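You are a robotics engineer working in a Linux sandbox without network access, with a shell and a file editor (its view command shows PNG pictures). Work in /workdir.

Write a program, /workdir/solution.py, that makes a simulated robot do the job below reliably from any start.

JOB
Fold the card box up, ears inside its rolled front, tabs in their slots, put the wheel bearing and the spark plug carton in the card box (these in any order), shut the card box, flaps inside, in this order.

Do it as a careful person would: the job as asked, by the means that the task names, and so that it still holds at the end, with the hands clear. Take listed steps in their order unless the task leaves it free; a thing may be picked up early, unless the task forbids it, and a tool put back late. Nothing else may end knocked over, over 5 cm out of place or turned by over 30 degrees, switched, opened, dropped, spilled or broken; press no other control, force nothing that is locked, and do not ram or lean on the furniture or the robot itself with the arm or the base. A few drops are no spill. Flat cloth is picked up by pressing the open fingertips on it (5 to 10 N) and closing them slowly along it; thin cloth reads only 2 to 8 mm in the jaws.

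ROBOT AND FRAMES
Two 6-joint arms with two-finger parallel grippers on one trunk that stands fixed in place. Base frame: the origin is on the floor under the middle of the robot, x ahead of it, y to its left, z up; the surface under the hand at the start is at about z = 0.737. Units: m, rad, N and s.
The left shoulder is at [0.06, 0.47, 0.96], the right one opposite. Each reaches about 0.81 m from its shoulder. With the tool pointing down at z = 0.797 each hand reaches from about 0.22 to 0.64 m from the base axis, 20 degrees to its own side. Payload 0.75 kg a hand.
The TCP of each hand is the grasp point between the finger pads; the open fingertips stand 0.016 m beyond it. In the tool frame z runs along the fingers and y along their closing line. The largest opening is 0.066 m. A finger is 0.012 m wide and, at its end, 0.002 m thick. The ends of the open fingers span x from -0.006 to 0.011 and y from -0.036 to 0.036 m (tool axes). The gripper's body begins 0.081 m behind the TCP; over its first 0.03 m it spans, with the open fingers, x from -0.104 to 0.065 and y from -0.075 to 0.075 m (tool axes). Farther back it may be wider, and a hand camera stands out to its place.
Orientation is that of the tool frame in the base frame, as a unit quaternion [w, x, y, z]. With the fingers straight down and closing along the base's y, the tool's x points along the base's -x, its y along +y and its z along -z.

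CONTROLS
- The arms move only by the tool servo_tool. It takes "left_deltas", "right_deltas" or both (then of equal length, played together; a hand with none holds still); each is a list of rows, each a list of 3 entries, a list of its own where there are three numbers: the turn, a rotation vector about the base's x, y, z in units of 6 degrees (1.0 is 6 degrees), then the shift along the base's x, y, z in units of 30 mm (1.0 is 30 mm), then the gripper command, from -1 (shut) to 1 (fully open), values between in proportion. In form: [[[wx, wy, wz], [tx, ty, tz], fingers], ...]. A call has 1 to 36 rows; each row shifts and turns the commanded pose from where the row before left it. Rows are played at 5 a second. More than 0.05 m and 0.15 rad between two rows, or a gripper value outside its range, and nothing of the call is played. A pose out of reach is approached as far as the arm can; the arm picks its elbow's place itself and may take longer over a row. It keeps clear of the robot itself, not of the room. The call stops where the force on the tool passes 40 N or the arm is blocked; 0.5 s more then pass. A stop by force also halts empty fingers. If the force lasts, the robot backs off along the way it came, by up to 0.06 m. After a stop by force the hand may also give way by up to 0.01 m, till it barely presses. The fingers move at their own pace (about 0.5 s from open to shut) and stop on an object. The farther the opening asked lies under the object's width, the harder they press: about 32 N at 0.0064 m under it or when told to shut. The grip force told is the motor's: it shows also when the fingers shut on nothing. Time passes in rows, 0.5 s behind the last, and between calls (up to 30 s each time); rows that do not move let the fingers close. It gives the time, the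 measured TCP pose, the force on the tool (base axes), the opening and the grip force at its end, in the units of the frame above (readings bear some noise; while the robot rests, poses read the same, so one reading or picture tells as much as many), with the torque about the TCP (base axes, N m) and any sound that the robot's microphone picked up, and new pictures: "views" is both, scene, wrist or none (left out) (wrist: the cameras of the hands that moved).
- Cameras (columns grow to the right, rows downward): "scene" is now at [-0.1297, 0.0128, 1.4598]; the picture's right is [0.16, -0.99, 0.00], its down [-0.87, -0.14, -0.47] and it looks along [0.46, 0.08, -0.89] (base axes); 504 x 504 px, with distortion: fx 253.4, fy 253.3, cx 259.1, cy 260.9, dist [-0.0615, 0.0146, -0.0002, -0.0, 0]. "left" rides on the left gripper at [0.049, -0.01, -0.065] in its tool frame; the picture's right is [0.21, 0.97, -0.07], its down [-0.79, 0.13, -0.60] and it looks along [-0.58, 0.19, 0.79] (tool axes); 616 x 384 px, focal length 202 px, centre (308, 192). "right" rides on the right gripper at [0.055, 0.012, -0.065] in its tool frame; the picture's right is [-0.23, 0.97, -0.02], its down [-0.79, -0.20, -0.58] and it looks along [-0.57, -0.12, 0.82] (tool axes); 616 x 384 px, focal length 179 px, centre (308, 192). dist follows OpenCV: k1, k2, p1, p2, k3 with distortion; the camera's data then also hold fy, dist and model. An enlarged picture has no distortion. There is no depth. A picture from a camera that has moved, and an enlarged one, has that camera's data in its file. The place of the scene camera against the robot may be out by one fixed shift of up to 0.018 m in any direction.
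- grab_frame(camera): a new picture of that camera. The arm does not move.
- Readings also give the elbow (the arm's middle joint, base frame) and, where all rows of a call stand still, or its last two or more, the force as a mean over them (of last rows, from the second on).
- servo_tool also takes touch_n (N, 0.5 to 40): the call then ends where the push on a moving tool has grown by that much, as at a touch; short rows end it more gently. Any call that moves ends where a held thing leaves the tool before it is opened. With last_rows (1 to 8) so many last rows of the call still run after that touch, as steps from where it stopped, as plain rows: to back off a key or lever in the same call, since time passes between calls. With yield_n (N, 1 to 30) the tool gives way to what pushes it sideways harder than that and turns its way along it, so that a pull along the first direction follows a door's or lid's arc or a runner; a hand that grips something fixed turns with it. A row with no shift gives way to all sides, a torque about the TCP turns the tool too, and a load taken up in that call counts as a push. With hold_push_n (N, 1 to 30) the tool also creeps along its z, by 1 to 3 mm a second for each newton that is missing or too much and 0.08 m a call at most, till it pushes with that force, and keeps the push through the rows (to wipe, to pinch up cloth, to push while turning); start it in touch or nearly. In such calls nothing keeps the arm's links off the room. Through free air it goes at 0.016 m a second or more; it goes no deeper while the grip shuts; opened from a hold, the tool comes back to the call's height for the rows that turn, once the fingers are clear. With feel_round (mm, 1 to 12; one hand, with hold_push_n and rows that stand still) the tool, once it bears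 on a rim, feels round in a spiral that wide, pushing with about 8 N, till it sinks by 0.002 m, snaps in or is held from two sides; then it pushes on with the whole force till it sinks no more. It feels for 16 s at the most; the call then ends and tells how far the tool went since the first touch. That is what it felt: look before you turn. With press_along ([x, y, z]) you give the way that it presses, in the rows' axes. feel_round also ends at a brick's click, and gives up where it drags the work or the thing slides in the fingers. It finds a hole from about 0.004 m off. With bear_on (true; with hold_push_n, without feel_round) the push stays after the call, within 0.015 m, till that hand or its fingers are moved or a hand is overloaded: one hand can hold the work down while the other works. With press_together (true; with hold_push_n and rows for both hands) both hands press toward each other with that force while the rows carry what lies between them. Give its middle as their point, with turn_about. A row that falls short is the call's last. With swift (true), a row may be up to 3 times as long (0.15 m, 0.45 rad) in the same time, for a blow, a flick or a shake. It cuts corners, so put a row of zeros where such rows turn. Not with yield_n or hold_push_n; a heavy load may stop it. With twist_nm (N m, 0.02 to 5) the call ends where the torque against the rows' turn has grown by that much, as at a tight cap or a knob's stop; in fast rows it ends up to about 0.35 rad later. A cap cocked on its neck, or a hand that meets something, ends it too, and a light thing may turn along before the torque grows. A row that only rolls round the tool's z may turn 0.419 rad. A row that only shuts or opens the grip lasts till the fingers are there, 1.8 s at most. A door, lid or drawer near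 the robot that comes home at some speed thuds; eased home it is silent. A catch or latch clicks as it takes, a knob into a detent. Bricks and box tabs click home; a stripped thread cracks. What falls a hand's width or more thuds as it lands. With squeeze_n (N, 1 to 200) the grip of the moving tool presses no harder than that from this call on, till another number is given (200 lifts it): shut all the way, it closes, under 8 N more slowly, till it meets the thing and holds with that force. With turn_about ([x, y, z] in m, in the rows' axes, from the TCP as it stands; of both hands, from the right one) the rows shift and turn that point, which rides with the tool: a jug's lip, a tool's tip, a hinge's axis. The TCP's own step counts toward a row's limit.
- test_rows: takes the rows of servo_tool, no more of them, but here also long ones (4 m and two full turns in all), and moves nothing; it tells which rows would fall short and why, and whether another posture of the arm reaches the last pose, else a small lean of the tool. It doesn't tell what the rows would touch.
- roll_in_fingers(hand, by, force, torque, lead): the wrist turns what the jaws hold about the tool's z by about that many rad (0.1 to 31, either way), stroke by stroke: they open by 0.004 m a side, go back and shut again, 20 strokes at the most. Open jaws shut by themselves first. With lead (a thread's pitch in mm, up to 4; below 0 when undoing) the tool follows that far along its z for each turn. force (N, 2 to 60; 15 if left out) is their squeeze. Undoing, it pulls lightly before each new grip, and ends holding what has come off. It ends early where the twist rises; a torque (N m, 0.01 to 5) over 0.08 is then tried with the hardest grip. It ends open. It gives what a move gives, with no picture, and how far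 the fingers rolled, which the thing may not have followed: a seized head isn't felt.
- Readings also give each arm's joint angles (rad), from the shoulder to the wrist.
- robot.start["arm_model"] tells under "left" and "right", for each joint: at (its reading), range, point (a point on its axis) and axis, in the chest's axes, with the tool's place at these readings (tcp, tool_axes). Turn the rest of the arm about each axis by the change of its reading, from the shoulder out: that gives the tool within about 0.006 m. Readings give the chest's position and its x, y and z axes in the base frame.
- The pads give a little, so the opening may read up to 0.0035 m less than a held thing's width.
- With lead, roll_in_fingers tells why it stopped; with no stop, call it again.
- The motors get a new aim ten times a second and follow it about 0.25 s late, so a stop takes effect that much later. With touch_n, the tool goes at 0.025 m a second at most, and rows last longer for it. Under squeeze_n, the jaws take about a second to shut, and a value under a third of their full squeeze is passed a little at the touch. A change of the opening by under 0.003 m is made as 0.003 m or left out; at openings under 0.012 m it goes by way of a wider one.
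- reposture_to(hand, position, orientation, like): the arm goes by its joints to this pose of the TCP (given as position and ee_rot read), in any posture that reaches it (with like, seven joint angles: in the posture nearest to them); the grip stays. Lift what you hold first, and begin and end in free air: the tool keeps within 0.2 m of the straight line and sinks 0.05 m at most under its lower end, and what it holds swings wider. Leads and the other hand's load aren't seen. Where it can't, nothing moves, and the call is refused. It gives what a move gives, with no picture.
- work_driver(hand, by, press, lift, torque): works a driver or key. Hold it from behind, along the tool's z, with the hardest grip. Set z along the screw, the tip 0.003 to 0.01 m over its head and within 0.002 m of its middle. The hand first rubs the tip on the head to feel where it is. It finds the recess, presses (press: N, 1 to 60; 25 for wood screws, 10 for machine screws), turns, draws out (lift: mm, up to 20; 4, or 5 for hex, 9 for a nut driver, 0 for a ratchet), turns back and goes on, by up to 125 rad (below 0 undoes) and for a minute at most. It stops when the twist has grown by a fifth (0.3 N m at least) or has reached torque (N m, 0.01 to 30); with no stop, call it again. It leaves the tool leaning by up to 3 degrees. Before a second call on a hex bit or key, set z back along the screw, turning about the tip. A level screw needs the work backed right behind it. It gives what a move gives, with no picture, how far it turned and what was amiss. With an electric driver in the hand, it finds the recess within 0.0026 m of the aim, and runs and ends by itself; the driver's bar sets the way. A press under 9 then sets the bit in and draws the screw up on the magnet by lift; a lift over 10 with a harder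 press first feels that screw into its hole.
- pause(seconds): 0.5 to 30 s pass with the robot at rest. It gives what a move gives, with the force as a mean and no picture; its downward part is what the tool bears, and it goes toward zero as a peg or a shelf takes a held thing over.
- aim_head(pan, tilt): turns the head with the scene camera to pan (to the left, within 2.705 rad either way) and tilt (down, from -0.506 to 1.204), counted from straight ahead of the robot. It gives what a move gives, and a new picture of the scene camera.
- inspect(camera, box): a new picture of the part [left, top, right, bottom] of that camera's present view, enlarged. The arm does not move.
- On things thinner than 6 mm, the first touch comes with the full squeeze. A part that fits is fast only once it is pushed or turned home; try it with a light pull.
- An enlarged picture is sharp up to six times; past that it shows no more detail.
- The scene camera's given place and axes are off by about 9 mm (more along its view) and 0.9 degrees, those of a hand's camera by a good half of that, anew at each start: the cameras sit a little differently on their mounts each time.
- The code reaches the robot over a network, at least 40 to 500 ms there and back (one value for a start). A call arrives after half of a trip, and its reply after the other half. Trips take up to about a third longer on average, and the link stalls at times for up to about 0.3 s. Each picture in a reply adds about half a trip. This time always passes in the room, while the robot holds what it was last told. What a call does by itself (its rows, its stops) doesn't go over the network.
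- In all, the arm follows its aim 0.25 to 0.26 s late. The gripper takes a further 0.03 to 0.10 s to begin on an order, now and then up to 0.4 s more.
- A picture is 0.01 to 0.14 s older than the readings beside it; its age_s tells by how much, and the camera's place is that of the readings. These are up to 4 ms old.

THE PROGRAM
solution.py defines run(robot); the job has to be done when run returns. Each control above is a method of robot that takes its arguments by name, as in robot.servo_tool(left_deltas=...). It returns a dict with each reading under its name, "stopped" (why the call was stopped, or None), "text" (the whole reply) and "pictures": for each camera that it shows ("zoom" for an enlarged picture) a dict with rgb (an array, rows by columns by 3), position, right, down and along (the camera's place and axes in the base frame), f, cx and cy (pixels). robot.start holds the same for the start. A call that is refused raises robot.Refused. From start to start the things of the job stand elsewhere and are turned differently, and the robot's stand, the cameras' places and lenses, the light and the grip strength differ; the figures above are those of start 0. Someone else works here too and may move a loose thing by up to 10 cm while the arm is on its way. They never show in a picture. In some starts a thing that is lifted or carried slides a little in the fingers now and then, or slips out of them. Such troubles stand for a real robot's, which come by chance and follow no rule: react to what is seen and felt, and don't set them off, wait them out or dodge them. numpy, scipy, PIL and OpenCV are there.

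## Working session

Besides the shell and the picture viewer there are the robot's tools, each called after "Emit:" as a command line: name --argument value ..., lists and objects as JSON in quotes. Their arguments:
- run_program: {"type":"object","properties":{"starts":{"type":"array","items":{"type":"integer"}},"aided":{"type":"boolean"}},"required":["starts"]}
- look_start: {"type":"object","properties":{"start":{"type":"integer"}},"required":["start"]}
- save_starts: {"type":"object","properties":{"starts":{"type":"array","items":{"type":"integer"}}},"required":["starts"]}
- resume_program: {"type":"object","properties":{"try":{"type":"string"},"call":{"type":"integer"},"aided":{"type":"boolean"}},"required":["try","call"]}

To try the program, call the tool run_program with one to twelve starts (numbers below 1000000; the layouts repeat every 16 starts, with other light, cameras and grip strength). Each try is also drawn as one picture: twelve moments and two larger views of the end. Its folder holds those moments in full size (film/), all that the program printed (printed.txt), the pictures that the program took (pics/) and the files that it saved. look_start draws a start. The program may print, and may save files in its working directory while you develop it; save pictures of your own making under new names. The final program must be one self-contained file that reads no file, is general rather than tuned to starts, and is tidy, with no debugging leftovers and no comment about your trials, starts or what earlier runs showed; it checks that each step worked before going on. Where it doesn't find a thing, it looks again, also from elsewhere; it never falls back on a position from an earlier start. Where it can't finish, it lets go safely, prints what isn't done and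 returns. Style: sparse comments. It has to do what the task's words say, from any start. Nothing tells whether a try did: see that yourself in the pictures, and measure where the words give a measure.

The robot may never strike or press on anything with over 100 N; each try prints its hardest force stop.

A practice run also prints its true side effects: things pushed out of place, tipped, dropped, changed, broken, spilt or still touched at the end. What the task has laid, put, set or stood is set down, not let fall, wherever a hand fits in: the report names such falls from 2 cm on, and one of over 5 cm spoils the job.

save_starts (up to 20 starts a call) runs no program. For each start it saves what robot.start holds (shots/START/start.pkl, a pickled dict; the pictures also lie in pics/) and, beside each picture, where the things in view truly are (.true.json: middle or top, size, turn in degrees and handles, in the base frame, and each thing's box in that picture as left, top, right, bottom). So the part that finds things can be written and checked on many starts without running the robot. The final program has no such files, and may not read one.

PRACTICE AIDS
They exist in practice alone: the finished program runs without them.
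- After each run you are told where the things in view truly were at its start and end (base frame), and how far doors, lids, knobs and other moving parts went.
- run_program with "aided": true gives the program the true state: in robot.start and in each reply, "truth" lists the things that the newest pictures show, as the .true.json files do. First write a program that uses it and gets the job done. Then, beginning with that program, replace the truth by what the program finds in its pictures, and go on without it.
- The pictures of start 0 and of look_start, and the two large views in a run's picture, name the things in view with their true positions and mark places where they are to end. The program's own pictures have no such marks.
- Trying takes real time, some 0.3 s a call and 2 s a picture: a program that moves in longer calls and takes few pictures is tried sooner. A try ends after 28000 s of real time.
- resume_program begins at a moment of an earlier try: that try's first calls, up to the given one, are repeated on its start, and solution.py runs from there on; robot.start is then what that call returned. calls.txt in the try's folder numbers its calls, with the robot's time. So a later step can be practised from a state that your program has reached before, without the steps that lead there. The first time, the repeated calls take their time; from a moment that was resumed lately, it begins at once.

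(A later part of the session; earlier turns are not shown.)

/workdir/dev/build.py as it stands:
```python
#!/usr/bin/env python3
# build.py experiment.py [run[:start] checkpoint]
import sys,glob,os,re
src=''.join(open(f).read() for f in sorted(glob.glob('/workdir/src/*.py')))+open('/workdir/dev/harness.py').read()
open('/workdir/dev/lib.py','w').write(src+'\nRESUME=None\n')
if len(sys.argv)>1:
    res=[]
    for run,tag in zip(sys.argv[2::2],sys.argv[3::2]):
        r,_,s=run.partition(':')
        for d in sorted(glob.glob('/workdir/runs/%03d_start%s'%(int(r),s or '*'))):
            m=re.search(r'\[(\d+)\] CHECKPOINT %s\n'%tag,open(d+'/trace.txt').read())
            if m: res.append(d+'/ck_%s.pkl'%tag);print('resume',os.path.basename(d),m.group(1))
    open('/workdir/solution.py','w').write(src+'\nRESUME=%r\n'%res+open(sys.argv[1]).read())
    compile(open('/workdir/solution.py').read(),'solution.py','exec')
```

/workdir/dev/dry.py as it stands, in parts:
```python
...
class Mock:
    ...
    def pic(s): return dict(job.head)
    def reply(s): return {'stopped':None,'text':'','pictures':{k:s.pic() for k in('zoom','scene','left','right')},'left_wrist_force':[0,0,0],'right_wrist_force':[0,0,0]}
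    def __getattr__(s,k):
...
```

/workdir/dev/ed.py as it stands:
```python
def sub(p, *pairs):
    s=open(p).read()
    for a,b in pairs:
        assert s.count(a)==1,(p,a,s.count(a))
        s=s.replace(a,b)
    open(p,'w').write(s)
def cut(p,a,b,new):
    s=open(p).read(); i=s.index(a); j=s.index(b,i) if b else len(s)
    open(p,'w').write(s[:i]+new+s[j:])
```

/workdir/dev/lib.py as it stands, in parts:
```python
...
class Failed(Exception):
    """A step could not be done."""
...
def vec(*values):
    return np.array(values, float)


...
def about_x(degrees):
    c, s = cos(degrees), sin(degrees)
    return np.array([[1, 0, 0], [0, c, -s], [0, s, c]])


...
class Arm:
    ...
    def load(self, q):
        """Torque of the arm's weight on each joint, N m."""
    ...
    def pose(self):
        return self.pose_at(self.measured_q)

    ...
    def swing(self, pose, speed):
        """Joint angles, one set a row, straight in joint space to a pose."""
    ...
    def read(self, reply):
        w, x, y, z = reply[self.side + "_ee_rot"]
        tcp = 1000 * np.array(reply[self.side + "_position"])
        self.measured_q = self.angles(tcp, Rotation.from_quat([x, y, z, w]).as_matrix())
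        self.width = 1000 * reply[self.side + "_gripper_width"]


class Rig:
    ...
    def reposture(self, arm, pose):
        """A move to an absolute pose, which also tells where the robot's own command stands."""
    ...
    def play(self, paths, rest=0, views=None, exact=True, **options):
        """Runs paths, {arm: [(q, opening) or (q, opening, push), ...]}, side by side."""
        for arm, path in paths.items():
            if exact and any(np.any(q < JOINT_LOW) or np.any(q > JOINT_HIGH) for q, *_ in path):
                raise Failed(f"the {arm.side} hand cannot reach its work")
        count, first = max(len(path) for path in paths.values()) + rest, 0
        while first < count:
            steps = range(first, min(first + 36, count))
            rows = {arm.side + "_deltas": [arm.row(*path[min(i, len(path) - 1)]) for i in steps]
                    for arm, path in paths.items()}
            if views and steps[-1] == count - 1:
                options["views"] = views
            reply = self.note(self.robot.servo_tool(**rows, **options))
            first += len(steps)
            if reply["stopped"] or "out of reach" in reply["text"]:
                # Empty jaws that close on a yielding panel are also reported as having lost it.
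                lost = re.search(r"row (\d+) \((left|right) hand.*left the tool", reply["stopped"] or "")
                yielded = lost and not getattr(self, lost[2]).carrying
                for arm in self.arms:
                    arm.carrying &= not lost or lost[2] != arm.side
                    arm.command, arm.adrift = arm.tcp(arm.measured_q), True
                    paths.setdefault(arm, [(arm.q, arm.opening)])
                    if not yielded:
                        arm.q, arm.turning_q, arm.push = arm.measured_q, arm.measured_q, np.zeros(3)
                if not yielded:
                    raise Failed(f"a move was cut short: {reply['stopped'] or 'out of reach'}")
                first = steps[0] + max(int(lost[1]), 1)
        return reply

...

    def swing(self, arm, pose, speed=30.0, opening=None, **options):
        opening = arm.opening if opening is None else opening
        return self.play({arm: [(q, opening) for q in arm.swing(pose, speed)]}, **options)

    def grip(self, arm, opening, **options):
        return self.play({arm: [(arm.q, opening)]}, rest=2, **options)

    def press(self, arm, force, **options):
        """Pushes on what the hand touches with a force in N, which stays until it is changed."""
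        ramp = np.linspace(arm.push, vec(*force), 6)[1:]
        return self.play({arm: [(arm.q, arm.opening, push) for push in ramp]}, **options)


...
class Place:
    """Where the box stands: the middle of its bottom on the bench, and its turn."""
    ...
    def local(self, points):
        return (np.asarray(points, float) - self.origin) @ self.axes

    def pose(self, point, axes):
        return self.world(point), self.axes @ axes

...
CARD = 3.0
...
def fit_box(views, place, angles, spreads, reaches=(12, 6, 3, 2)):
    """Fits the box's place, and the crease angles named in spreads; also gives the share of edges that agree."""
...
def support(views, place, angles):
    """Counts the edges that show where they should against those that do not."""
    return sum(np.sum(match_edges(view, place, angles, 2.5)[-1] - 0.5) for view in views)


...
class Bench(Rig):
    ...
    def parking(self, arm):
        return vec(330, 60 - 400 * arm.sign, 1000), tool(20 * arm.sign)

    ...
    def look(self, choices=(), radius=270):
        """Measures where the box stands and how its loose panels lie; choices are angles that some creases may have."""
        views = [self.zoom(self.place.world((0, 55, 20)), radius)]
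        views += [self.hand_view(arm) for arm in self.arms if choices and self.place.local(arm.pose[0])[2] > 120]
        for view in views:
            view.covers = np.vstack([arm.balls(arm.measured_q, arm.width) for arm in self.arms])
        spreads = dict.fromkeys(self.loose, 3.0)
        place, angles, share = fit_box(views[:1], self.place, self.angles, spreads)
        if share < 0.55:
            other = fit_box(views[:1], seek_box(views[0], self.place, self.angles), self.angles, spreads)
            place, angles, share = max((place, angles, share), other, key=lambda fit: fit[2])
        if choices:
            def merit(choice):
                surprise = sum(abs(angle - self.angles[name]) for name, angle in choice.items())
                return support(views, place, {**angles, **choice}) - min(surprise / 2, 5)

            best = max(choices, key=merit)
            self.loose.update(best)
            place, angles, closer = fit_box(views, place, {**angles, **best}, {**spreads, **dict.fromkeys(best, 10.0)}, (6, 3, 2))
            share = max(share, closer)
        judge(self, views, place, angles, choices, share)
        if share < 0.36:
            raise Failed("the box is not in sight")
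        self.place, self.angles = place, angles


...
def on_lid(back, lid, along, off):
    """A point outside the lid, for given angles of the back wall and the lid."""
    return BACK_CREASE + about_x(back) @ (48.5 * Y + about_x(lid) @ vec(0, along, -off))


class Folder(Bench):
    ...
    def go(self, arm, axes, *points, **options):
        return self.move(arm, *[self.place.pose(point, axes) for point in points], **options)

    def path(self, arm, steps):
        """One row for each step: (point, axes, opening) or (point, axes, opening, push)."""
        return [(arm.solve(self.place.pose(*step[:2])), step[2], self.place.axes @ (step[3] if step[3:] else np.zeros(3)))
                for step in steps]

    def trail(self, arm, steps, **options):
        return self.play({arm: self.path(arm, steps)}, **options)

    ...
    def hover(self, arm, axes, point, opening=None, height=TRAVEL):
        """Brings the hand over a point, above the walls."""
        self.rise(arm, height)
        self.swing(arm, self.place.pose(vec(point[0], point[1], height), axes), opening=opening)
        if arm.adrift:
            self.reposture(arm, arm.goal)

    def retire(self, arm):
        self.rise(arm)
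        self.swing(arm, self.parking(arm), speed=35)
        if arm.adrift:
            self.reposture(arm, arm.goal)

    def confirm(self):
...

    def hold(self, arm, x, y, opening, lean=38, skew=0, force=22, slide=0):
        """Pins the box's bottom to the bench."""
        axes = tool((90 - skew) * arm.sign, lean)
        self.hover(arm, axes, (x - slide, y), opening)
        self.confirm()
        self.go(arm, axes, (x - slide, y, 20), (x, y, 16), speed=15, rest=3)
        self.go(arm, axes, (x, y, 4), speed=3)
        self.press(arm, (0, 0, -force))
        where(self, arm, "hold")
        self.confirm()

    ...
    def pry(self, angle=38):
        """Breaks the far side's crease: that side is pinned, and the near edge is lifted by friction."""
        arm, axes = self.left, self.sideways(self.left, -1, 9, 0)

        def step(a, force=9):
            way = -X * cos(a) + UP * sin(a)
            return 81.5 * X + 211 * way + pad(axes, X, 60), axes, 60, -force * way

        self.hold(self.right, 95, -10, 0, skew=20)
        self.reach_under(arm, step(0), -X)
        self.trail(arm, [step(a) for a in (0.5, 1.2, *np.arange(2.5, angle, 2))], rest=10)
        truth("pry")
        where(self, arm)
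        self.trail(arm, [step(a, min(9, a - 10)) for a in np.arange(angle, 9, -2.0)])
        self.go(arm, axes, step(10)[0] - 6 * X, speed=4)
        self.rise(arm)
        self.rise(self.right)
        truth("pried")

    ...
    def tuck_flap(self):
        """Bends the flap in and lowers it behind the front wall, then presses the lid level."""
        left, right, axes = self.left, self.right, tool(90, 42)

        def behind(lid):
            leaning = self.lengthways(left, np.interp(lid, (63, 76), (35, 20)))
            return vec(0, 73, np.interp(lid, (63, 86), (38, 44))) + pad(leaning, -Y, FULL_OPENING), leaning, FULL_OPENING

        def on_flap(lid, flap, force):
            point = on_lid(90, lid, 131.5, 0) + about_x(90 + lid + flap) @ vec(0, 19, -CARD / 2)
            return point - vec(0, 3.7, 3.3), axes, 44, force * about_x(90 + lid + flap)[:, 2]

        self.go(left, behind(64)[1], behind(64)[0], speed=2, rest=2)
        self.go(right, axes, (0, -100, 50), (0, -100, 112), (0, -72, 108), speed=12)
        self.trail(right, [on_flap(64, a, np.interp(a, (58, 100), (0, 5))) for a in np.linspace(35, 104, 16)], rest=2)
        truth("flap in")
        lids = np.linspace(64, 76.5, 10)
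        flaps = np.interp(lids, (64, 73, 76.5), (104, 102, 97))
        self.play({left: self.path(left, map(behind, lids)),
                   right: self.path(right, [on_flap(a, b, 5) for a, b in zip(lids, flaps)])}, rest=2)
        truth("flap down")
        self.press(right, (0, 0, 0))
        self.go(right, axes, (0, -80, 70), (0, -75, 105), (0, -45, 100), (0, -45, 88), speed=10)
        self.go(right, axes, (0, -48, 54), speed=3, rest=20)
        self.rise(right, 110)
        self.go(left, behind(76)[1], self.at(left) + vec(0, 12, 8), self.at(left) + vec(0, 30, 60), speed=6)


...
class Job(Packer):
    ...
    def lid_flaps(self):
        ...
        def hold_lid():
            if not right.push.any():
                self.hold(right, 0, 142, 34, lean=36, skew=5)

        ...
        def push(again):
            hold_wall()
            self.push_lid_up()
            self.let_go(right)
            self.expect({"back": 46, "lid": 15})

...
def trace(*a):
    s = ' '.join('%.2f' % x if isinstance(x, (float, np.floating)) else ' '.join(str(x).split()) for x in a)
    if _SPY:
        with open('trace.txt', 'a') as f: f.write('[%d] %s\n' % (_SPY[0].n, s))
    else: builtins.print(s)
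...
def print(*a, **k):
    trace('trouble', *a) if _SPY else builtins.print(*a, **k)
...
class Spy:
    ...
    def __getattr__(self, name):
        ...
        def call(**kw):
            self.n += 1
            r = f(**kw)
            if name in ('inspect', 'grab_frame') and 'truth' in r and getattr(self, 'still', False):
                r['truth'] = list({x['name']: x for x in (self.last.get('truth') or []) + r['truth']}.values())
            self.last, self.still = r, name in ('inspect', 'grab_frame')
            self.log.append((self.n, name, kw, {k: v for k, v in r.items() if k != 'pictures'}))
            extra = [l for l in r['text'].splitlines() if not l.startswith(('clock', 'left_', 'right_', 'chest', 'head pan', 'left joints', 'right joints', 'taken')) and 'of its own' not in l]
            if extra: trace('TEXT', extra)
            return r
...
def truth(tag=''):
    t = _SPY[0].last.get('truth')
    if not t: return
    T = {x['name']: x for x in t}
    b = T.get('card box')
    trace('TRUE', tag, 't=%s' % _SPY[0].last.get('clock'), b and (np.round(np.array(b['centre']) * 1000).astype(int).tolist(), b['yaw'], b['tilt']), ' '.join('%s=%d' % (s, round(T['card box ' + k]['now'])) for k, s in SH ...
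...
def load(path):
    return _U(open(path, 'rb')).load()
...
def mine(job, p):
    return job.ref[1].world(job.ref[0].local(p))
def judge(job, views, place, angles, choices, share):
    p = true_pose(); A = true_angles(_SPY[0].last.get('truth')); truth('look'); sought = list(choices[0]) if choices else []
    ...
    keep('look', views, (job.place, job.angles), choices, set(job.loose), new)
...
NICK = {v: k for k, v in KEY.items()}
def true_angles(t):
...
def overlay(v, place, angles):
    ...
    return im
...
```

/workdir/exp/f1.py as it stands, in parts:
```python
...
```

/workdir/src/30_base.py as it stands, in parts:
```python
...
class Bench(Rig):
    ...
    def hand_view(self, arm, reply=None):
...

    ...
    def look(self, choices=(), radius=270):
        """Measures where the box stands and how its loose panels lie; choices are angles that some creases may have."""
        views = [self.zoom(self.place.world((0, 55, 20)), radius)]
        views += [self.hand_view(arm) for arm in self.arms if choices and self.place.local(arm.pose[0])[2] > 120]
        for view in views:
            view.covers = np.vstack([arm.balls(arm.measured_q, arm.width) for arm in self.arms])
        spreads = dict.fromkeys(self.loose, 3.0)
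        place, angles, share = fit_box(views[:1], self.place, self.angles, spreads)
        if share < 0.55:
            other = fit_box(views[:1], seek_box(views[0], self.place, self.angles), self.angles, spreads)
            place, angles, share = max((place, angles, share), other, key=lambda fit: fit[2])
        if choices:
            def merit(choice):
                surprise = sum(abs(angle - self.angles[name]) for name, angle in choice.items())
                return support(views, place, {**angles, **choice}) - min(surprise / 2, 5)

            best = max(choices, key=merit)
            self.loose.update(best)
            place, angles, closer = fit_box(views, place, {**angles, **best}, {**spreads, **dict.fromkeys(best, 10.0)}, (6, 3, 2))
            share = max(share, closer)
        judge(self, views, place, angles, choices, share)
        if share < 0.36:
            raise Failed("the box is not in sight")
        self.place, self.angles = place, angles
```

```bash
cd /workdir && python3 - <<'E'
import sys; sys.path.insert(0,'dev')
from ed import *
cut('src/30_base.py',"            best = max(choices, key=merit)\n","        judge(",'''            self.loose.update(choices[0])
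            spreads.update(dict.fromkeys(choices[0], 10.0))
            fits = [fit_box(views, place, {**angles, **choice}, spreads, (6, 3, 2))
                    for choice in sorted(choices, key=merit)[-len(choices[0]):]]
            place, angles, closer = max(fits, key=lambda fit: fit[2])
            share = max(share, closer)
''')
sub('src/10_arm.py',
('''            if reply["stopped"] or "out of reach" in reply["text"]:
''','''            # A hand that is overloaded between two calls goes slack without a word.
            slack = any(arm not in paths and arm.push[2] < -15 and np.linalg.norm(reply[arm.side + "_wrist_force"]) < 6
                        for arm in self.arms)
            if reply["stopped"] or slack or "out of reach" in reply["text"]:
'''),
("""raise Failed(f"a move was cut short: {reply['stopped'] or 'out of reach'}")""","""raise Failed(reply["stopped"] or ("a hand has lost its hold" if slack else "a move fell short"))"""))
sub('src/40_fold.py',
('''        self.swing(arm, self.place.pose(vec(point[0], point[1], height), axes), opening=opening)
        if arm.adrift:
            self.reposture(arm, arm.goal)
''','''        self.swing(arm, self.place.pose(vec(point[0], point[1], height), axes), opening=opening)
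'''),
('''        self.swing(arm, self.parking(arm), speed=35)
        if arm.adrift:
            self.reposture(arm, arm.goal)
''','''        self.swing(arm, self.parking(arm), speed=35)
'''),
("self.hold(self.right, 95, -10, 0, skew=20)","self.hold(self.right, 95, -10, 0, skew=20, force=18)"),
("lean=38, skew=0, force=22,","lean=38, skew=0, force=21,"))
cut('src/10_arm.py',"    def swing(self, arm, pose, speed=30.0","    def grip(",'''    def swing(self, arm, pose, speed=30.0, opening=None):
        """A move through free air."""
        opening = arm.opening if opening is None else opening
        self.play({arm: [(q, opening) for q in arm.swing(pose, speed)]})
        trace("landed", np.linalg.norm(arm.pose[0] - pose[0]))
        if arm.adrift or np.linalg.norm(arm.pose[0] - pose[0]) > 10:
            self.reposture(arm, pose)

''')
sub('src/60_job.py',("self.hold(right, 0, 142, 34, lean=36, skew=5)","self.hold(right, 0, 140, 60, lean=39, skew=9, force=18)"))
cut('src/40_fold.py',"        def on_flap(lid","        self.go(right, axes, (0, -48, 54)",'''        def on_flap(lid, flap, force):
            lever = np.interp(lid, (71, 77), (27, 19))
            point = on_lid(89, lid, 131.5, 0) + about_x(89 + lid + flap) @ vec(0, lever, -CARD / 2)
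            return point - vec(0, 3.7, 3.3), axes, 44, force * about_x(89 + lid + flap)[:, 2]

        self.go(left, behind(64)[1], behind(64)[0], speed=2, rest=2)
        self.go(right, axes, (0, -100, 50), (0, -100, 112), (0, -80, 108), speed=12)
        self.trail(right, [on_flap(64, a, np.interp(a, (58, 100), (0, 5))) for a in np.linspace(35, 120, 19)], rest=2)
        truth("flap in")
        lids = np.linspace(64, 78, 11)
        flaps = np.interp(lids, (64, 73, 78), (120, 117, 110))
        self.play({left: self.path(left, map(behind, lids)),
                   right: self.path(right, [on_flap(a, b, 5) for a, b in zip(lids, flaps)])}, rest=2)
        truth("flap down")
        self.press(right, (0, 0, 0))
        self.go(right, axes, (0, -80, 70), (0, -75, 105), (0, -45, 100), (0, -45, 88), speed=10)
        truth("flap free")
''')
E
grep -n "self.swing(" src/*.py | cut -c1-140; python3 dev/build.py exp/f1.py 47:0 position && python3 dev/dry.py | cut -c1-200; cat > /tmp/q.py <<'E'
import sys; sys.path.insert(0,'/workdir/dev')
from lib import *
import lib
for f in ('051_start4/k518','051_start3/k528','051_start5/k539'):
    (views,(place,angles),choices,loose,new),t=load('/workdir/runs/%s_look.pkl'%f)
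    sp=dict.fromkeys(loose,3.0)
    p,a,s=fit_box(views[:1],place,angles,sp); sp.update(dict.fromkeys(choices[0],10.))
    for c in sorted(choices,key=lambda c:support(views,p,{**a,**c}))[-3:]:
        q,b,sh=fit_box(views,p,{**a,**c},sp,(6,3,2)); print(f,list(c.values()),[round(b[k]) for k in c],round(sh,2))
E
python3 /tmp/q.py
```

```text
src/40_fold.py:53:        self.swing(arm, self.place.pose(vec(point[0], point[1], height), axes), opening=opening)
src/40_fold.py:57:        self.swing(arm, self.parking(arm), speed=35)
src/40_fold.py:92:            self.swing(arm, pose(arm, start.world(ear + 55 * UP)), opening=0)
src/40_fold.py:332:        self.swing(arm, self.place.pose(step(40, 13, 100)[0] + 30 * Y, axes), opening=FULL_OPENING)
src/50_items.py:65:        self.swing(arm, (item.foot + 85 * UP, axes), opening=FULL_OPENING)
resume 047_start0 92
Bending a crease again: a hand has lost its hold.
![109] fold<fold<sides rows 10 gap (112, 9, 17) plate 103 table 26 xmax 608 l sh<56 el>41 wr 61..85 roll -102..-64 dq 7
Bending a crease again: a hand has lost its hold.
![110] rise<free_hands<sides rows 5 gap (102, 17, 10) plate 104 table 42 xmax 602 r sh<43 el>90 wr 23..28 roll -82..-68 dq 3
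![111] stand_by<free_hands<sides rows 3 gap (95, 17, 10) plate 136 table 123 xmax 602 r sh<33 el>88 wr 30..33 roll -65..-60 dq 2
![112] stand_by<free_hands<sides rows 4 gap (100, 17, 9) plate 160 table 141 xmax 602 r sh<29 el>89 wr 36..44 roll -59..-55 dq 3
![114] stand_by<free_hands<sides rows 3 gap (107, 17, 17) plate 183 table 156 xmax 602 l sh<56 el>36 wr 88..92 roll -63..-62 dq 2
![115] stand_by<free_hands<sides rows 11 gap (127, 17, 17) plate 183 table 168 xmax 610 l sh<51 el>43 wr 58..89 roll -106..-66 dq 6
![121] fold<fold<sides rows 10 gap (112, 9, 17) plate 103 table 26 xmax 608 l sh<56 el>41 wr 61..85 roll -102..-64 dq 7
Bending a crease again: a hand has lost its hold.
![122] rise<free_hands<sides rows 5 gap (102, 17, 10) plate 104 table 42 xmax 602 r sh<43 el>90 wr 23..28 roll -82..-68 dq 3
![123] stand_by<free_hands<sides rows 3 gap (95, 17, 10) plate 136 table 123 xmax 602 r sh<33 el>88 wr 30..33 roll -65..-60 dq 2
![124] stand_by<free_hands<sides rows 4 gap (100, 17, 9) plate 160 table 141 xmax 602 r sh<29 el>89 wr 36..44 roll -59..-55 dq 3
![126] stand_by<free_hands<sides rows 3 gap (107, 17, 17) plate 183 table 156 xmax 602 l sh<56 el>36 wr 88..92 roll -63..-62 dq 2
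![127] stand_by<free_hands<sides rows 11 gap (127, 17, 17) plate 183 table 168 xmax 610 l sh<51 el>43 wr 58..89 roll -106..-66 dq 6
![133] fold<fold<sides rows 10 gap (112, 9, 17) plate 103 table 26 xmax 608 l sh<56 el>41 wr 61..85 roll -102..-64 dq 7
Bending a crease again: a hand has lost its hold.
![134] rise<free_hands<sides rows 5 gap (102, 17, 10) plate 104 table 42 xmax 602 r sh<43 el>90 wr 23..28 roll -82..-68 dq 3
![135] stand_by<free_hands<sides rows 3 gap (95, 17, 10) plate 136 table 123 xmax 602 r sh<33 el>88 wr 30..33 roll -65..-60 dq 2
![136] stand_by<free_hands<sides rows 4 gap (100, 17, 9) plate 160 table 141 xmax 602 r sh<29 el>89 wr 36..44 roll -59..-55 dq 3
![138] stand_by<free_hands<sides rows 3 gap (107, 17, 17) plate 183 table 156 xmax 602 l sh<56 el>36 wr 88..92 roll -63..-62 dq 2
![139] stand_by<free_hands<sides rows 11 gap (127, 17, 17) plate 183 table 168 xmax 610 l sh<51 el>43 wr 58..89 roll -106..-66 dq 6
![145] fold<fold<sides rows 10 gap (112, 9, 17) plate 103 table 26 xmax 608 l sh<56 el>41 wr 61..85 roll -102..-64 dq 7
Bending a crease again: a hand has lost its hold.
![146] rise<free_hands<sides rows 5 gap (102, 17, 10) plate 104 table 42 xmax 602 r sh<43 el>90 wr 23..28 roll -82..-68 dq 3
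![147] stand_by<free_hands<sides rows 3 gap (95, 17, 10) plate 136 table 123 xmax 602 r sh<33 el>88 wr 30..33 roll -65..-60 dq 2
![148] stand_by<free_hands<sides rows 4 gap (100, 17, 9) plate 160 table 141 xmax 602 r sh<29 el>89 wr 36..44 roll -59..-55 dq 3
![150] stand_by<free_hands<sides rows 3 gap (107, 17, 17) plate 183 table 156 xmax 602 l sh<56 el>36 wr 88..92 roll -63..-62 dq 2
![151] stand_by<free_hands<sides rows 11 gap (127, 17, 17) plate 183 table 168 xmax 610 l sh<51 el>43 wr 58..89 roll -106..-66 dq 6
![157] fold<fold<sides rows 10 gap (112, 9, 17) plate 103 table 26 xmax 608 l sh<56 el>41 wr 61..85 roll -102..-64 dq 7
Bending a crease again: a hand has lost its hold.
![158] rise<free_hands<sides rows 5 gap (102, 17, 10) plate 104 table 42 xmax 602 r sh<43 el>90 wr 23..28 roll -82..-68 dq 3
![159] stand_by<free_hands<sides rows 3 gap (95, 17, 10) plate 136 table 123 xmax 602 r sh<33 el>88 wr 30..33 roll -65..-60 dq 2
![160] stand_by<free_hands<sides rows 4 gap (100, 17, 9) plate 160 table 141 xmax 602 r sh<29 el>89 wr 36..44 roll -59..-55 dq 3
![162] stand_by<free_hands<sides rows 3 gap (107, 17, 17) plate 183 table 156 xmax 602 l sh<56 el>36 wr 88..92 roll -63..-62 dq 2
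![163] stand_by<free_hands<sides rows 11 gap (127, 17, 17) plate 183 table 168 xmax 610 l sh<51 el>43 wr 58..89 roll -106..-66 dq 6
FAILED 164 a crease does not stay bent ['stages']
dry done, 120 s
051_start4/k518 [50, 59, 62] [49, 53, 79] 0.3
051_start4/k518 [50, 52, 62] [50, 50, 49] 0.4
051_start4/k518 [88.0, 92.0, 87.0] [80, 100, 87] 0.32
051_start3/k528 [90, 45, 62] [88, 47, 61] 0.26
051_start3/k528 [90, 66, 62] [86, 70, 56] 0.3
051_start3/k528 [88.0, 92.0, 87.0] [88, 96, 87] 0.36
051_start5/k539 [90, 17, 62] [88, 18, 60] 0.23
051_start5/k539 [90, 66, 62] [86, 71, 54] 0.28
051_start5/k539 [88.0, 92.0, 87.0] [89, 93, 87] 0.39
```

```bash
cd /workdir && sed -i "s/'left_wrist_force':\[0,0,0\],'right_wrist_force':\[0,0,0\]/'left_wrist_force':[0,0,20],'right_wrist_force':[0,0,20]/" dev/dry.py && python3 dev/dry.py | cut -c1-130 | head; cat > /tmp/q.py <<'E'
import sys; sys.path.insert(0,'/workdir/dev')
from lib import *
import lib
ims=[]
for f in ('051_start4/k518','051_start3/k528','051_start5/k539'):
    (views,(place,angles),choices,loose,new),t=load('/workdir/runs/%s_look.pkl'%f)
    sp=dict.fromkeys(loose,3.0)
    p,a,s=fit_box(views[:1],place,angles,sp); sp.update(dict.fromkeys(choices[0],10.))
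    for c in sorted(choices,key=lambda c:support(views[:1],p,{**a,**c}))[-3:]:
        q,b,sh=fit_box(views[:1],p,{**a,**c},sp,(6,3,2)); print(f,list(c.values()),[round(b[k]) for k in c],round(sh,2))
    if len(ims)<2: ims.append(np.hstack([cv2.resize(o,(o.shape[1]*480//o.shape[0],480),interpolation=cv2.INTER_AREA) for o in [overlay(v,q,b) for v in views]]))
cv2.imwrite('/workdir/v/a.png',np.vstack(ims)[...,::-1])
E
python3 /tmp/q.py
```

```text
![114] fold<fold<sides rows 10 gap (112, 9, 17) plate 103 table 26 xmax 608 l sh<56 el>41 wr 61..85 roll -102..-64 dq 7
![115] fold<fold<sides rows 7 gap (105, 17, 10) plate 103 table 26 xmax 602 l sh<62 el>42 wr 77..84 roll -66..-64 dq 1
![116] fold<fold<sides rows 13 gap (96, 17, 10) plate 103 table 26 xmax 602 l sh<63 el>44 wr 74..77 roll -67..-66 dq 1
![298] fold_ear<fold<back_ears rows 6 gap (11, 17, 14) plate 73 table 59 xmax 465 l sh<37 el>96 wr 28..29 roll -70..-70 dq 1
![299] fold_ear<fold<back_ears rows 6 gap (15, 17, 14) plate 90 table 65 xmax 465 l sh<36 el>96 wr 30..33 roll -69..-64 dq 0
dry done, 869 s
051_start4/k518 [50, 52, 62] [50, 49, 67] 0.56
051_start4/k518 [50, 73, 62] [50, 73, 64] 0.38
051_start4/k518 [50, 80, 62] [50, 80, 67] 0.4
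051_start3/k528 [90, 17, 62] [89, 20, 62] 0.43
051_start3/k528 [90, 45, 62] [89, 47, 61] 0.46
051_start3/k528 [88.0, 92.0, 87.0] [88, 98, 87] 0.7
051_start5/k539 [90, 24, 62] [89, 27, 66] 0.45
051_start5/k539 [90, 31, 62] [89, 32, 62] 0.44
051_start5/k539 [88.0, 92.0, 87.0] [89, 95, 87] 0.57
```

View /workdir/v/a.png

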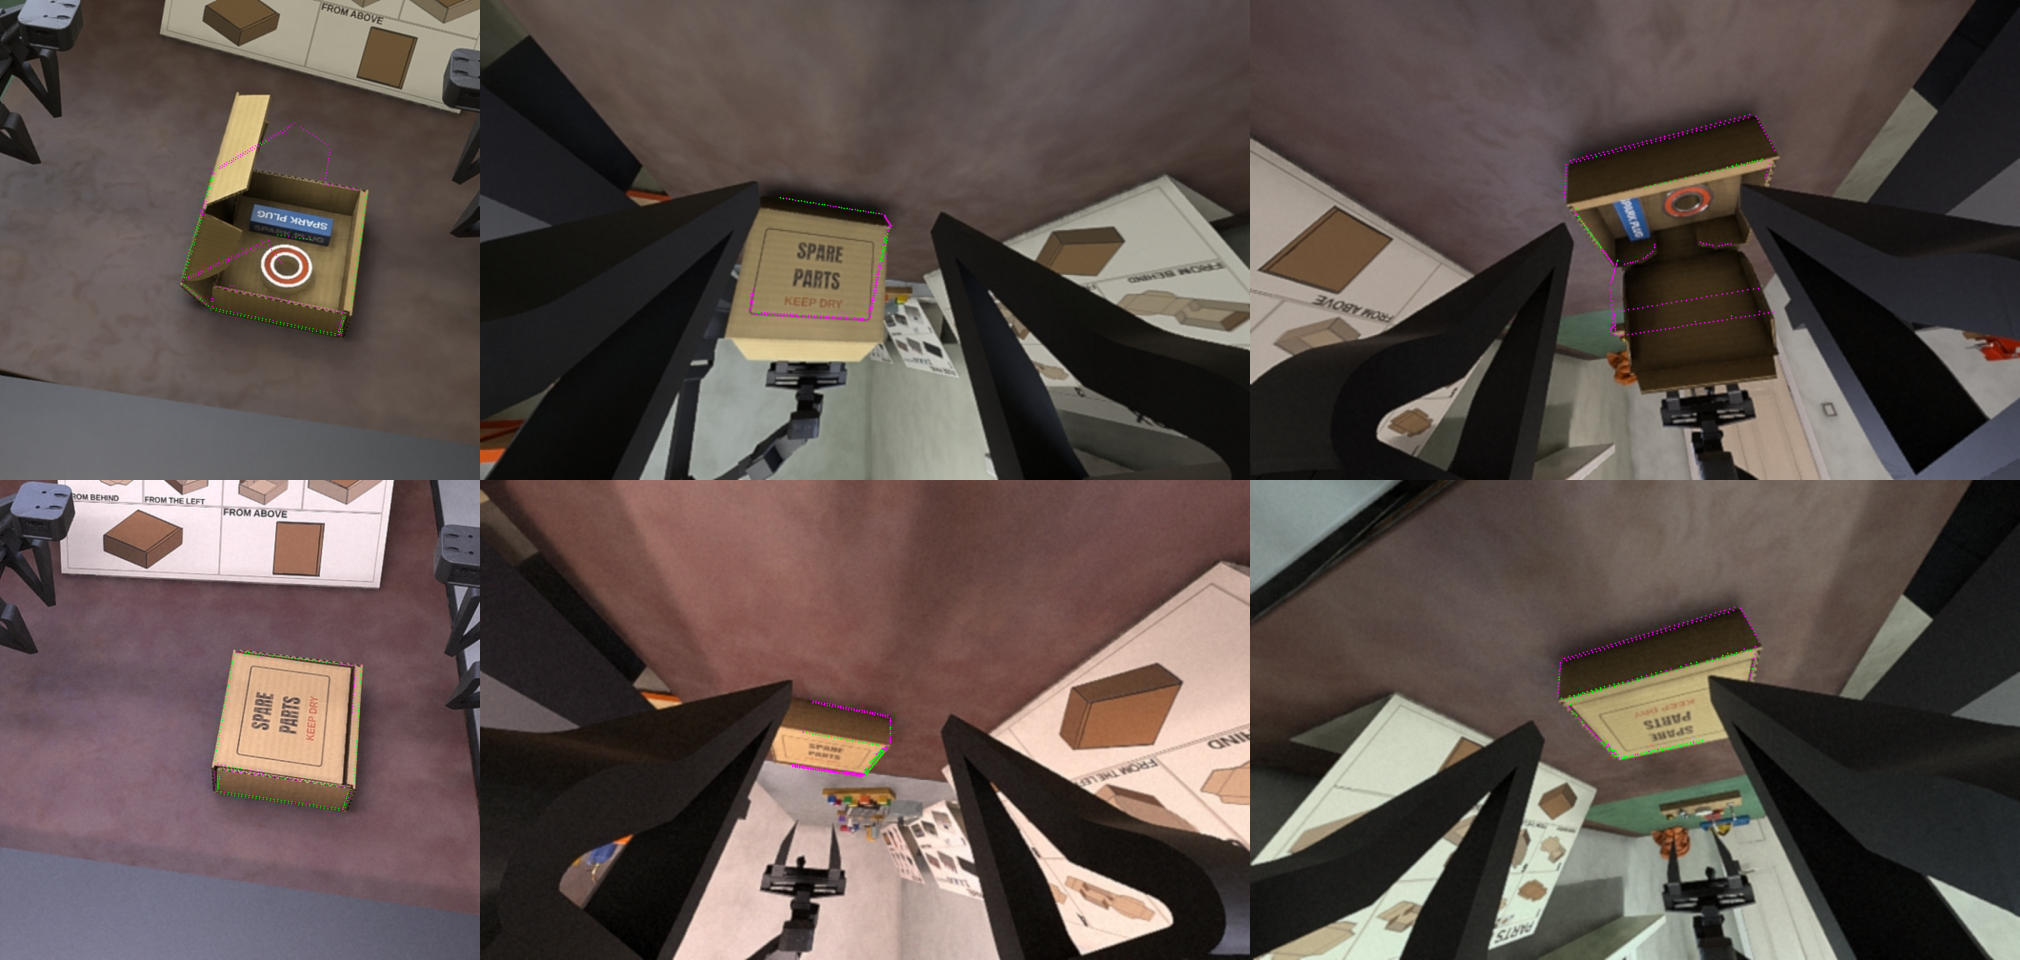

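```bash
cd /workdir && python3 - <<'E'
import sys; sys.path.insert(0,'dev')
from ed import *
sub('src/30_base.py',
("        views += [self.hand_view(arm) for arm in self.arms if choices and self.place","        single = bool(choices) and len(choices[0]) == 1\n        views += [self.hand_view(arm) for arm in self.arms if single and self.place"),
("[-len(choices[0]):]]","[-1 if single else -6:]]"))
E
python3 dev/build.py exp/f1.py 51:4 pack 51:2 back_ears
```

```text
resume 051_start4 495
resume 051_start2 348
```

Emit:
resume_program --try "051_start4" --call 495 --aided true

```text
start 4: the program ran to its end; ended at 1275 s after 111 calls; force stops 4, the hardest at 40 N; side effects: none; picture: runs/052_start4/film.png
truly, at the start (base frame, m): card box middle [0.429, 0.053, 0.75], turned 9.0 degrees; wheel bearing middle [0.288, -0.159, 0.758], turned -100.0 degrees; card box inside top [0.429, 0.055, 0.752], turned 9.0 degrees; spark plug carton middle [0.452, -0.195, 0.759], turned -25.0 degrees; card box left back ear middle [0.31, 0.13, 0.75], turned to 0.0 degrees (shut 90.0, open 0.0); card box left side middle [0.325, 0.036, 0.75], turned to -0.0 degrees (shut 90.0, open 0.0); card box back wall middle [0.414, 0.148, 0.75], turned to -0.0 degrees (shut 90.0, open 0.0); card box left lid wing middle [0.305, 0.225, 0.75], turned to 0.0 degrees (shut 90.0, open 0.0); card box lid middle [0.399, 0.237, 0.75], turned to -0.0 degrees (shut 90.0, open 0.0); card box left front ear middle [0.341, -0.06, 0.75], turned to -0.0 degrees (shut 90.0, open 0.0); card box front wall middle [0.444, -0.041, 0.75], turned to -0.0 degrees (shut 90.0, open 0.0); card box inner wall middle [0.453, -0.095, 0.75], turned to 0.0 degrees (shut 90.0, open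 0.0); card box right back ear middle [0.518, 0.164, 0.75], turned to 0.0 degrees (shut 90.0, open 0.0); card box right side middle [0.533, 0.07, 0.75], turned to -0.0 degrees (shut 90.0, open 0.0); blue fuse middle [0.473, -0.405, 0.777], turned -82.0 degrees; card box wall top middle [0.449, -0.068, 0.75], turned to -0.0 degrees (shut 90.0, open 0.0)
truly, at the end (base frame, m): card box middle [0.412, -0.026, 0.75], turned -4.0 degrees; wheel bearing middle [0.383, -0.023, 0.761], turned -102.0 degrees; card box inside top [0.412, -0.024, 0.752], turned -4.0 degrees; spark plug carton middle [0.45, -0.032, 0.762], turned 79.0 degrees; card box wall top middle [0.407, -0.095, 0.799], turned to 81.1 degrees (shut 90.0, open 0.0); card box front wall middle [0.407, -0.098, 0.774], turned to 89.5 degrees (shut 90.0, open 0.0); card box inner wall middle [0.407, -0.091, 0.776], turned to 97.9 degrees (shut 90.0, open 0.0); card box right front ear middle [0.459, -0.098, 0.775], turned to 89.6 degrees (shut 90.0, open 0.0); card box left front ear middle [0.355, -0.091, 0.774], turned to 89.6 degrees (shut 90.0, open 0.0); card box lid flap middle [0.415, 0.02, 0.916], turned to 74.6 degrees (shut 90.0, open 0.0); card box right side middle [0.493, -0.032, 0.774], turned to 89.1 degrees (shut 90.0, open 0.0); card box left side middle [0.33, -0.02, 0.774], turned to 89.9 degrees (shut 90.0, open 0.0); card box lid middle [0.418, 0.057, 0.852], turned to 53.2 degrees (shut 90.0, open 0.0); card box right lid wing middle [0.491, 0.033, 0.85], turned to 96.9 degrees (shut 90.0, open 0.0); card box left lid wing middle [0.34, 0.044, 0.85], turned to 91.5 degrees (shut 90.0, open 0.0); card box back wall middle [0.418, 0.06, 0.769], turned to 52.3 degrees (shut 90.0, open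 0.0)
truly, parts that move: card box left back ear turns from 90 (shut) to 0 (open) degrees: 0 at the start, -27.9 to 158.6 on the way, 94 at the end; card box left side turns from 90 (shut) to 0 (open) degrees: -0 at the start, -0 to 146.6 on the way, 89.9 at the end; card box back wall turns from 90 (shut) to 0 (open) degrees: -0 at the start, -2.3 to 90.7 on the way, 52.3 at the end; card box left lid wing turns from 90 (shut) to 0 (open) degrees: 0 at the start, 0 to 159.9 on the way, 91.5 at the end; card box lid turns from 90 (shut) to 0 (open) degrees: -0 at the start, -1 to 89.2 on the way, 53.2 at the end; card box left front ear turns from 90 (shut) to 0 (open) degrees: -0 at the start, -27.9 to 151.3 on the way, 89.6 at the end; card box front wall turns from 90 (shut) to 0 (open) degrees: -0 at the start, -0 to 90.5 on the way, 89.5 at the end; card box inner wall turns from 90 (shut) to 0 (open) degrees: 0 at the start, 0 to 109.5 on the way, 97.9 at the end
```

```bash
cd /workdir && V=1 ./t | cut -c1-150
```

```text
== 052_start4 04_18:05
496 landed 3.95
498 landed 2.25
499 look 398 -17 750 -4 0 nS=90 fS=89 nFE=90 fFE=90 fBE=95 FW=90 WT=81 IW=98 LID=15 nW=95 fW=99 FL=57
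502 look 398 -18 750 -4 0 nBE=94 BW=91 LID=62
505 flap in LID=65 FL=138
506 flap down 399 -19 750 -4 0 LID=72 FL=131
508 flap free 400 -19 750 -4 0 LID=74 FL=98
513 landed 4.12
515 landed 4.09
516 look 399 -20 750 -4 0 BW=50 LID=52 FL=75
516 SEEN 0.63  2.5 -0.2 0.3 FL-10
516 bent LID 51
517 landed 2.89
519 landed 2.16
520 look nBE=90 fBE=89
522 TEXT 'stops so far: 1 the hardest at 40 N' 'stopped in row 33 left hand: the force on the tool passed its limit at 40 N the readings are from afte
522 trouble Bending a crease again: stopped in row 33 left hand: the force on the tool passed its limit at 40 N the readings are from after the stop; 
523 TEXT 'stops so far: 1 the hardest at 40 N'
524 TEXT 'stops so far: 1 the hardest at 40 N'
525 TEXT 'stops so far: 1 the hardest at 40 N'
525 landed 12.26
526 TEXT 'stops so far: 1 the hardest at 40 N'
527 TEXT 'stops so far: 1 the hardest at 40 N'
528 TEXT 'stops so far: 1 the hardest at 40 N'
528 landed 13.46
529 TEXT 'stops so far: 1 the hardest at 40 N'
530 look 419 -34 750 -6 0 BW=52
530 SEEN 0.60  2.3 -0.2 0.5 FL-11
530 bent LID 53
531 TEXT 'stops so far: 1 the hardest at 40 N'
531 landed 0.87
532 TEXT 'stops so far: 1 the hardest at 40 N'
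532 landed 1.47
533 TEXT 'stops so far: 1 the hardest at 40 N'
533 landed 2.41
534 TEXT 'stops so far: 1 the hardest at 40 N'
535 TEXT 'stops so far: 1 the hardest at 40 N'
536 TEXT 'stops so far: 1 the hardest at 40 N'
537 TEXT 'stops so far: 1 the hardest at 40 N'
538 TEXT 'stops so far: 1 the hardest at 40 N'
539 TEXT 'stops so far: 1 the hardest at 40 N'
540 TEXT 'stops so far: 1 the hardest at 40 N'
541 look 395 -15 750 -1 0 nBE=94
541 SEEN 0.62  2.6 -0.2 0.3 FL-12
542 TEXT 'stops so far: 1 the hardest at 40 N'
542 landed 1.70
543 TEXT 'stops so far: 1 the hardest at 40 N'
544 TEXT 'stops so far: 1 the hardest at 40 N'
544 landed 1.91
545 look 395 -14 750 -2 0 fBE=96
545 SEEN 0.59  2.6 -0.1 0.4
546 TEXT 'stops so far: 1 the hardest at 40 N'
547 TEXT 'stops so far: 2 the hardest at 40 N' 'stopped in row 33 left hand: the force on the tool passed its limit at 40 N the readings are from afte
547 trouble Bending a crease again: stopped in row 33 left hand: the force on the tool passed its limit at 40 N the readings are from after the stop; 
548 TEXT 'stops so far: 2 the hardest at 40 N'
549 TEXT 'stops so far: 2 the hardest at 40 N'
550 TEXT 'stops so far: 2 the hardest at 40 N'
551 TEXT 'stops so far: 2 the hardest at 40 N'
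551 landed 13.23
552 TEXT 'stops so far: 2 the hardest at 40 N'
553 TEXT 'stops so far: 2 the hardest at 40 N'
554 TEXT 'stops so far: 2 the hardest at 40 N'
554 landed 11.94
555 TEXT 'stops so far: 2 the hardest at 40 N'
556 look 414 -25 750 -4 0
556 SEEN 0.67 2.5 0.4 0.6 FL+12
556 bent LID 52
557 TEXT 'stops so far: 2 the hardest at 40 N'
557 landed 1.71
558 TEXT 'stops so far: 2 the hardest at 40 N'
558 landed 0.94
559 TEXT 'stops so far: 2 the hardest at 40 N'
559 landed 1.79
560 TEXT 'stops so far: 2 the hardest at 40 N'
561 TEXT 'stops so far: 2 the hardest at 40 N'
562 TEXT 'stops so far: 2 the hardest at 40 N'
563 TEXT 'stops so far: 2 the hardest at 40 N'
564 TEXT 'stops so far: 2 the hardest at 40 N'
565 TEXT 'stops so far: 2 the hardest at 40 N'
566 TEXT 'stops so far: 2 the hardest at 40 N'
567 look 394 -15 750 -1 0
567 SEEN 0.59 2.6 0. 0.4 FL+16
568 TEXT 'stops so far: 2 the hardest at 40 N'
568 landed 1.27
569 TEXT 'stops so far: 2 the hardest at 40 N'
570 TEXT 'stops so far: 2 the hardest at 40 N'
570 landed 2.22
571 SEEN 0.62  2.7 -0.1 0.4
572 TEXT 'stops so far: 2 the hardest at 40 N'
573 TEXT 'stops so far: 3 the hardest at 40 N' 'stopped in row 32 left hand: the force on the tool passed its limit at 40 N the readings are from afte
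573 trouble Bending a crease again: stopped in row 32 left hand: the force on the tool passed its limit at 40 N the readings are from after the stop; 
574 TEXT 'stops so far: 3 the hardest at 40 N'
575 TEXT 'stops so far: 3 the hardest at 40 N'
576 TEXT 'stops so far: 3 the hardest at 40 N'
576 landed 12.51
577 TEXT 'stops so far: 3 the hardest at 40 N'
578 TEXT 'stops so far: 3 the hardest at 40 N'
579 TEXT 'stops so far: 3 the hardest at 40 N'
579 landed 12.24
580 TEXT 'stops so far: 3 the hardest at 40 N'
581 look 412 -28 750 -3 0 nW=93
581 SEEN 0.62  2.5 -0.2 0.5 FL-16
581 bent LID 52
582 TEXT 'stops so far: 3 the hardest at 40 N'
582 landed 1.41
583 TEXT 'stops so far: 3 the hardest at 40 N'
583 landed 1.29
584 TEXT 'stops so far: 3 the hardest at 40 N'
584 landed 2.50
585 TEXT 'stops so far: 3 the hardest at 40 N'
586 TEXT 'stops so far: 3 the hardest at 40 N'
587 TEXT 'stops so far: 3 the hardest at 40 N'
588 TEXT 'stops so far: 3 the hardest at 40 N'
589 TEXT 'stops so far: 3 the hardest at 40 N'
590 TEXT 'stops so far: 3 the hardest at 40 N'
591 TEXT 'stops so far: 3 the hardest at 40 N'
592 look 394 -15 750 -1 0
592 SEEN 0.60 2.4 0.3 0.2 FL-14
593 TEXT 'stops so far: 3 the hardest at 40 N'
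593 landed 3.20
594 TEXT 'stops so far: 3 the hardest at 40 N'
595 TEXT 'stops so far: 3 the hardest at 40 N'
595 landed 1.89
596 look 394 -13 750 -2 0
597 TEXT 'stops so far: 3 the hardest at 40 N'
598 TEXT 'stops so far: 4 the hardest at 40 N' 'stopped in row 32 left hand: the force on the tool passed its limit at 40 N the readings are from afte
598 trouble Bending a crease again: stopped in row 32 left hand: the force on the tool passed its limit at 40 N the readings are from after the stop; 
599 TEXT 'stops so far: 4 the hardest at 40 N'
600 TEXT 'stops so far: 4 the hardest at 40 N'
601 TEXT 'stops so far: 4 the hardest at 40 N'
601 landed 13.57
602 TEXT 'stops so far: 4 the hardest at 40 N'
603 TEXT 'stops so far: 4 the hardest at 40 N'
604 TEXT 'stops so far: 4 the hardest at 40 N'
604 landed 12.15
605 TEXT 'stops so far: 4 the hardest at 40 N'
606 look 412 -26 750 -4 0 fW=97
606 SEEN 0.64  2.4 -0. 0.5 FL-12
606 bent LID 52
606 EXC 'main' 1820 'stages' 1788 'shut' 1646 'bend' 1420 Failed'a crease does not stay bent'
606 end
```

```bash
cd /workdir && sed -i "s/'right joints', 'taken'))/'right joints', 'taken', 'stops so far'))/" dev/harness.py && cat > dev/calls.py <<'E'
#!/usr/bin/env python3
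# calls.py run:start from to names
import sys,glob; sys.path.insert(0,'/workdir/dev')
from lib import *
r,s=sys.argv[1].split(':');d='/workdir/runs/%03d_start%s'%(int(r),s)
job=load(sorted(glob.glob('/workdir/runs/*_start%s/ck_position.pkl'%s),key=lambda p:(int(p[14:17])<=int(r),p))[-1])[1]
for n,name,kw,rep in pickle.load(open(d+'/log.pkl','rb')):
    if int(sys.argv[2])<=n<=int(sys.argv[3]) and name=='servo_tool':
        A={NICK[k]:v for k,v in true_angles(rep.get('truth')).items()}
        b={x['name']:x for x in rep.get('truth') or []}.get('card box')
        if b: P=Place(mine(job,1000*np.array(b['centre'])-(0,0,1.5)),b['yaw']+job.ref[1].yaw-job.ref[0].yaw)
        o=[]
        for a in job.arms:
            a.read(rep); o+=[a.side[0].upper() if a.side+'_deltas' in kw else a.side[0],P.local(a.pose[0]).round().astype(int),round(np.linalg.norm(rep[a.side+'_wrist_force']))]
        print(n,' '.join(' '.join(map(str,o)).split()),b and '%d,%d,%d,t%d'%(*P.origin[:2],b['yaw'],b['tilt']),*['%s=%.1f'%(k,A[k]) for k in sys.argv[4:] if k in A])
E
chmod +x dev/calls.py; python3 dev/build.py; dev/calls.py 52:4 500 512 BW LID FL; dev/calls.py 52:4 521 523 BW LID FL nW fW nBE fBE nS fS; dev/calls.py 51:3 516 523 BW LID FL;  dev/calls.py 51:5 529 532 BW LID FL; dev/calls.py 50:7 520 523 BW LID FL
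```

```text
500 L [ 0 197 92] 10 r [ 6 -78 39] 12 394,-15,-4,t0 BW=44.9 LID=14.9 FL=56.7
501 L [ 5 49 59] 14 r [ 6 -77 39] 11 394,-16,-4,t0 BW=90.7 LID=61.5 FL=56.7
503 L [ 5 46 58] 14 r [ 6 -77 39] 10 394,-16,-4,t0 BW=90.6 LID=63.9 FL=56.7
504 l [ 5 45 58] 14 R [ 5 -81 110] 9 394,-16,-4,t0 BW=90.6 LID=63.9 FL=56.7
505 l [ 5 45 58] 17 R [ 6 -47 85] 12 394,-16,-4,t0 BW=89.8 LID=65.1 FL=138.4
506 L [ 6 43 58] 17 R [ 0 -53 63] 7 395,-17,-4,t0 BW=90.6 LID=72.2 FL=131.1
507 l [ 5 43 58] 14 R [ 4 -56 63] 6 396,-17,-4,t0 BW=90.6 LID=72.3 FL=123.8
508 l [ 3 42 56] 13 R [ 1 -46 90] 4 396,-17,-4,t0 BW=90.4 LID=74.3 FL=97.8
509 l [ 2 41 54] 12 R [ -1 -47 56] 5 396,-17,-4,t0 BW=90.6 LID=88.8 FL=91.5
510 l [ 1 41 54] 12 R [ -1 -47 111] 8 396,-17,-4,t0 BW=90.5 LID=89.2 FL=91.1
511 L [ 1 68 114] 14 r [ 0 -46 112] 7 395,-18,-4,t0 BW=83.0 LID=64.7 FL=74.7
512 L [ 1 68 130] 7 r [ 0 -46 112] 7 395,-18,-4,t0 BW=83.0 LID=64.7 FL=74.7
521 L [ 0 197 92] 11 r [ 6 -78 38] 11 395,-18,-4,t0 BW=50.4 LID=51.8 FL=74.7 nW=95.1 fW=99.1 nS=90.1 fS=89.1
522 L [ 3 73 85] 4 r [ -1 -77 33] 4 414,-32,-6,t0 BW=68.7 LID=59.1 FL=74.7 nW=94.6 fW=98.7 nBE=116.0 fBE=115.7
523 l [ 2 73 85] 7 R [ 4 -72 95] 7 415,-32,-6,t0 BW=69.0 LID=58.7 FL=74.7 nW=94.6 fW=98.7 nBE=116.5 fBE=115.7
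516 L [ 3 44 51] 19 R [ 1 -64 61] 11 396,-7,-1,t0 BW=86.4 LID=82.8 FL=92.3
517 l [ 2 44 51] 17 R [ 2 -64 60] 7 396,-8,-1,t0 BW=86.4 LID=82.7 FL=92.3
518 l [ 2 44 51] 15 R [ -1 -47 87] 4 395,-10,-1,t0 BW=86.4 LID=82.7 FL=92.3
519 l [ 2 44 51] 15 R [ 0 -47 55] 5 395,-10,-1,t0 BW=87.4 LID=92.9 FL=86.7
520 l [ 2 44 51] 15 R [ 0 -47 112] 6 395,-10,-1,t0 BW=87.4 LID=93.4 FL=86.3
521 L [ 0 73 112] 16 r [ 0 -47 112] 7 395,-10,-1,t0 BW=87.4 LID=93.4 FL=86.3
522 L [ 0 73 130] 8 r [ 0 -47 112] 7 395,-10,-1,t0 BW=87.4 LID=93.4 FL=86.3
523 L [ 9 269 129] 13 r [ 0 -47 112] 7 395,-10,-1,t0 BW=87.4 LID=93.4 FL=86.3
529 l [ 5 45 54] 15 R [ 4 -44 87] 5 384,-19,3,t0 BW=86.3 LID=80.0 FL=92.6
530 l [ 4 44 54] 14 R [ 3 -46 55] 5 384,-19,3,t0 BW=87.6 LID=92.6 FL=87.1
531 l [ 4 44 54] 14 R [ 3 -46 109] 6 384,-19,3,t0 BW=87.6 LID=92.8 FL=86.9
532 L [ 4 74 115] 15 r [ 3 -46 109] 7 384,-19,3,t0 BW=87.5 LID=92.8 FL=86.9
520 l [ 2 46 54] 14 R [ 2 -40 85] 5 392,-18,-2,t0 BW=86.4 LID=80.0 FL=92.7
521 l [ 2 46 54] 13 R [ 2 -42 51] 5 392,-18,-2,t0 BW=88.8 LID=93.2 FL=86.8
522 l [ 2 46 54] 13 R [ 2 -42 108] 6 392,-18,-2,t0 BW=87.5 LID=93.3 FL=86.4
523 L [ 0 74 114] 16 r [ 2 -42 109] 6 392,-18,-2,t0 BW=87.5 LID=93.3 FL=86.4
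```

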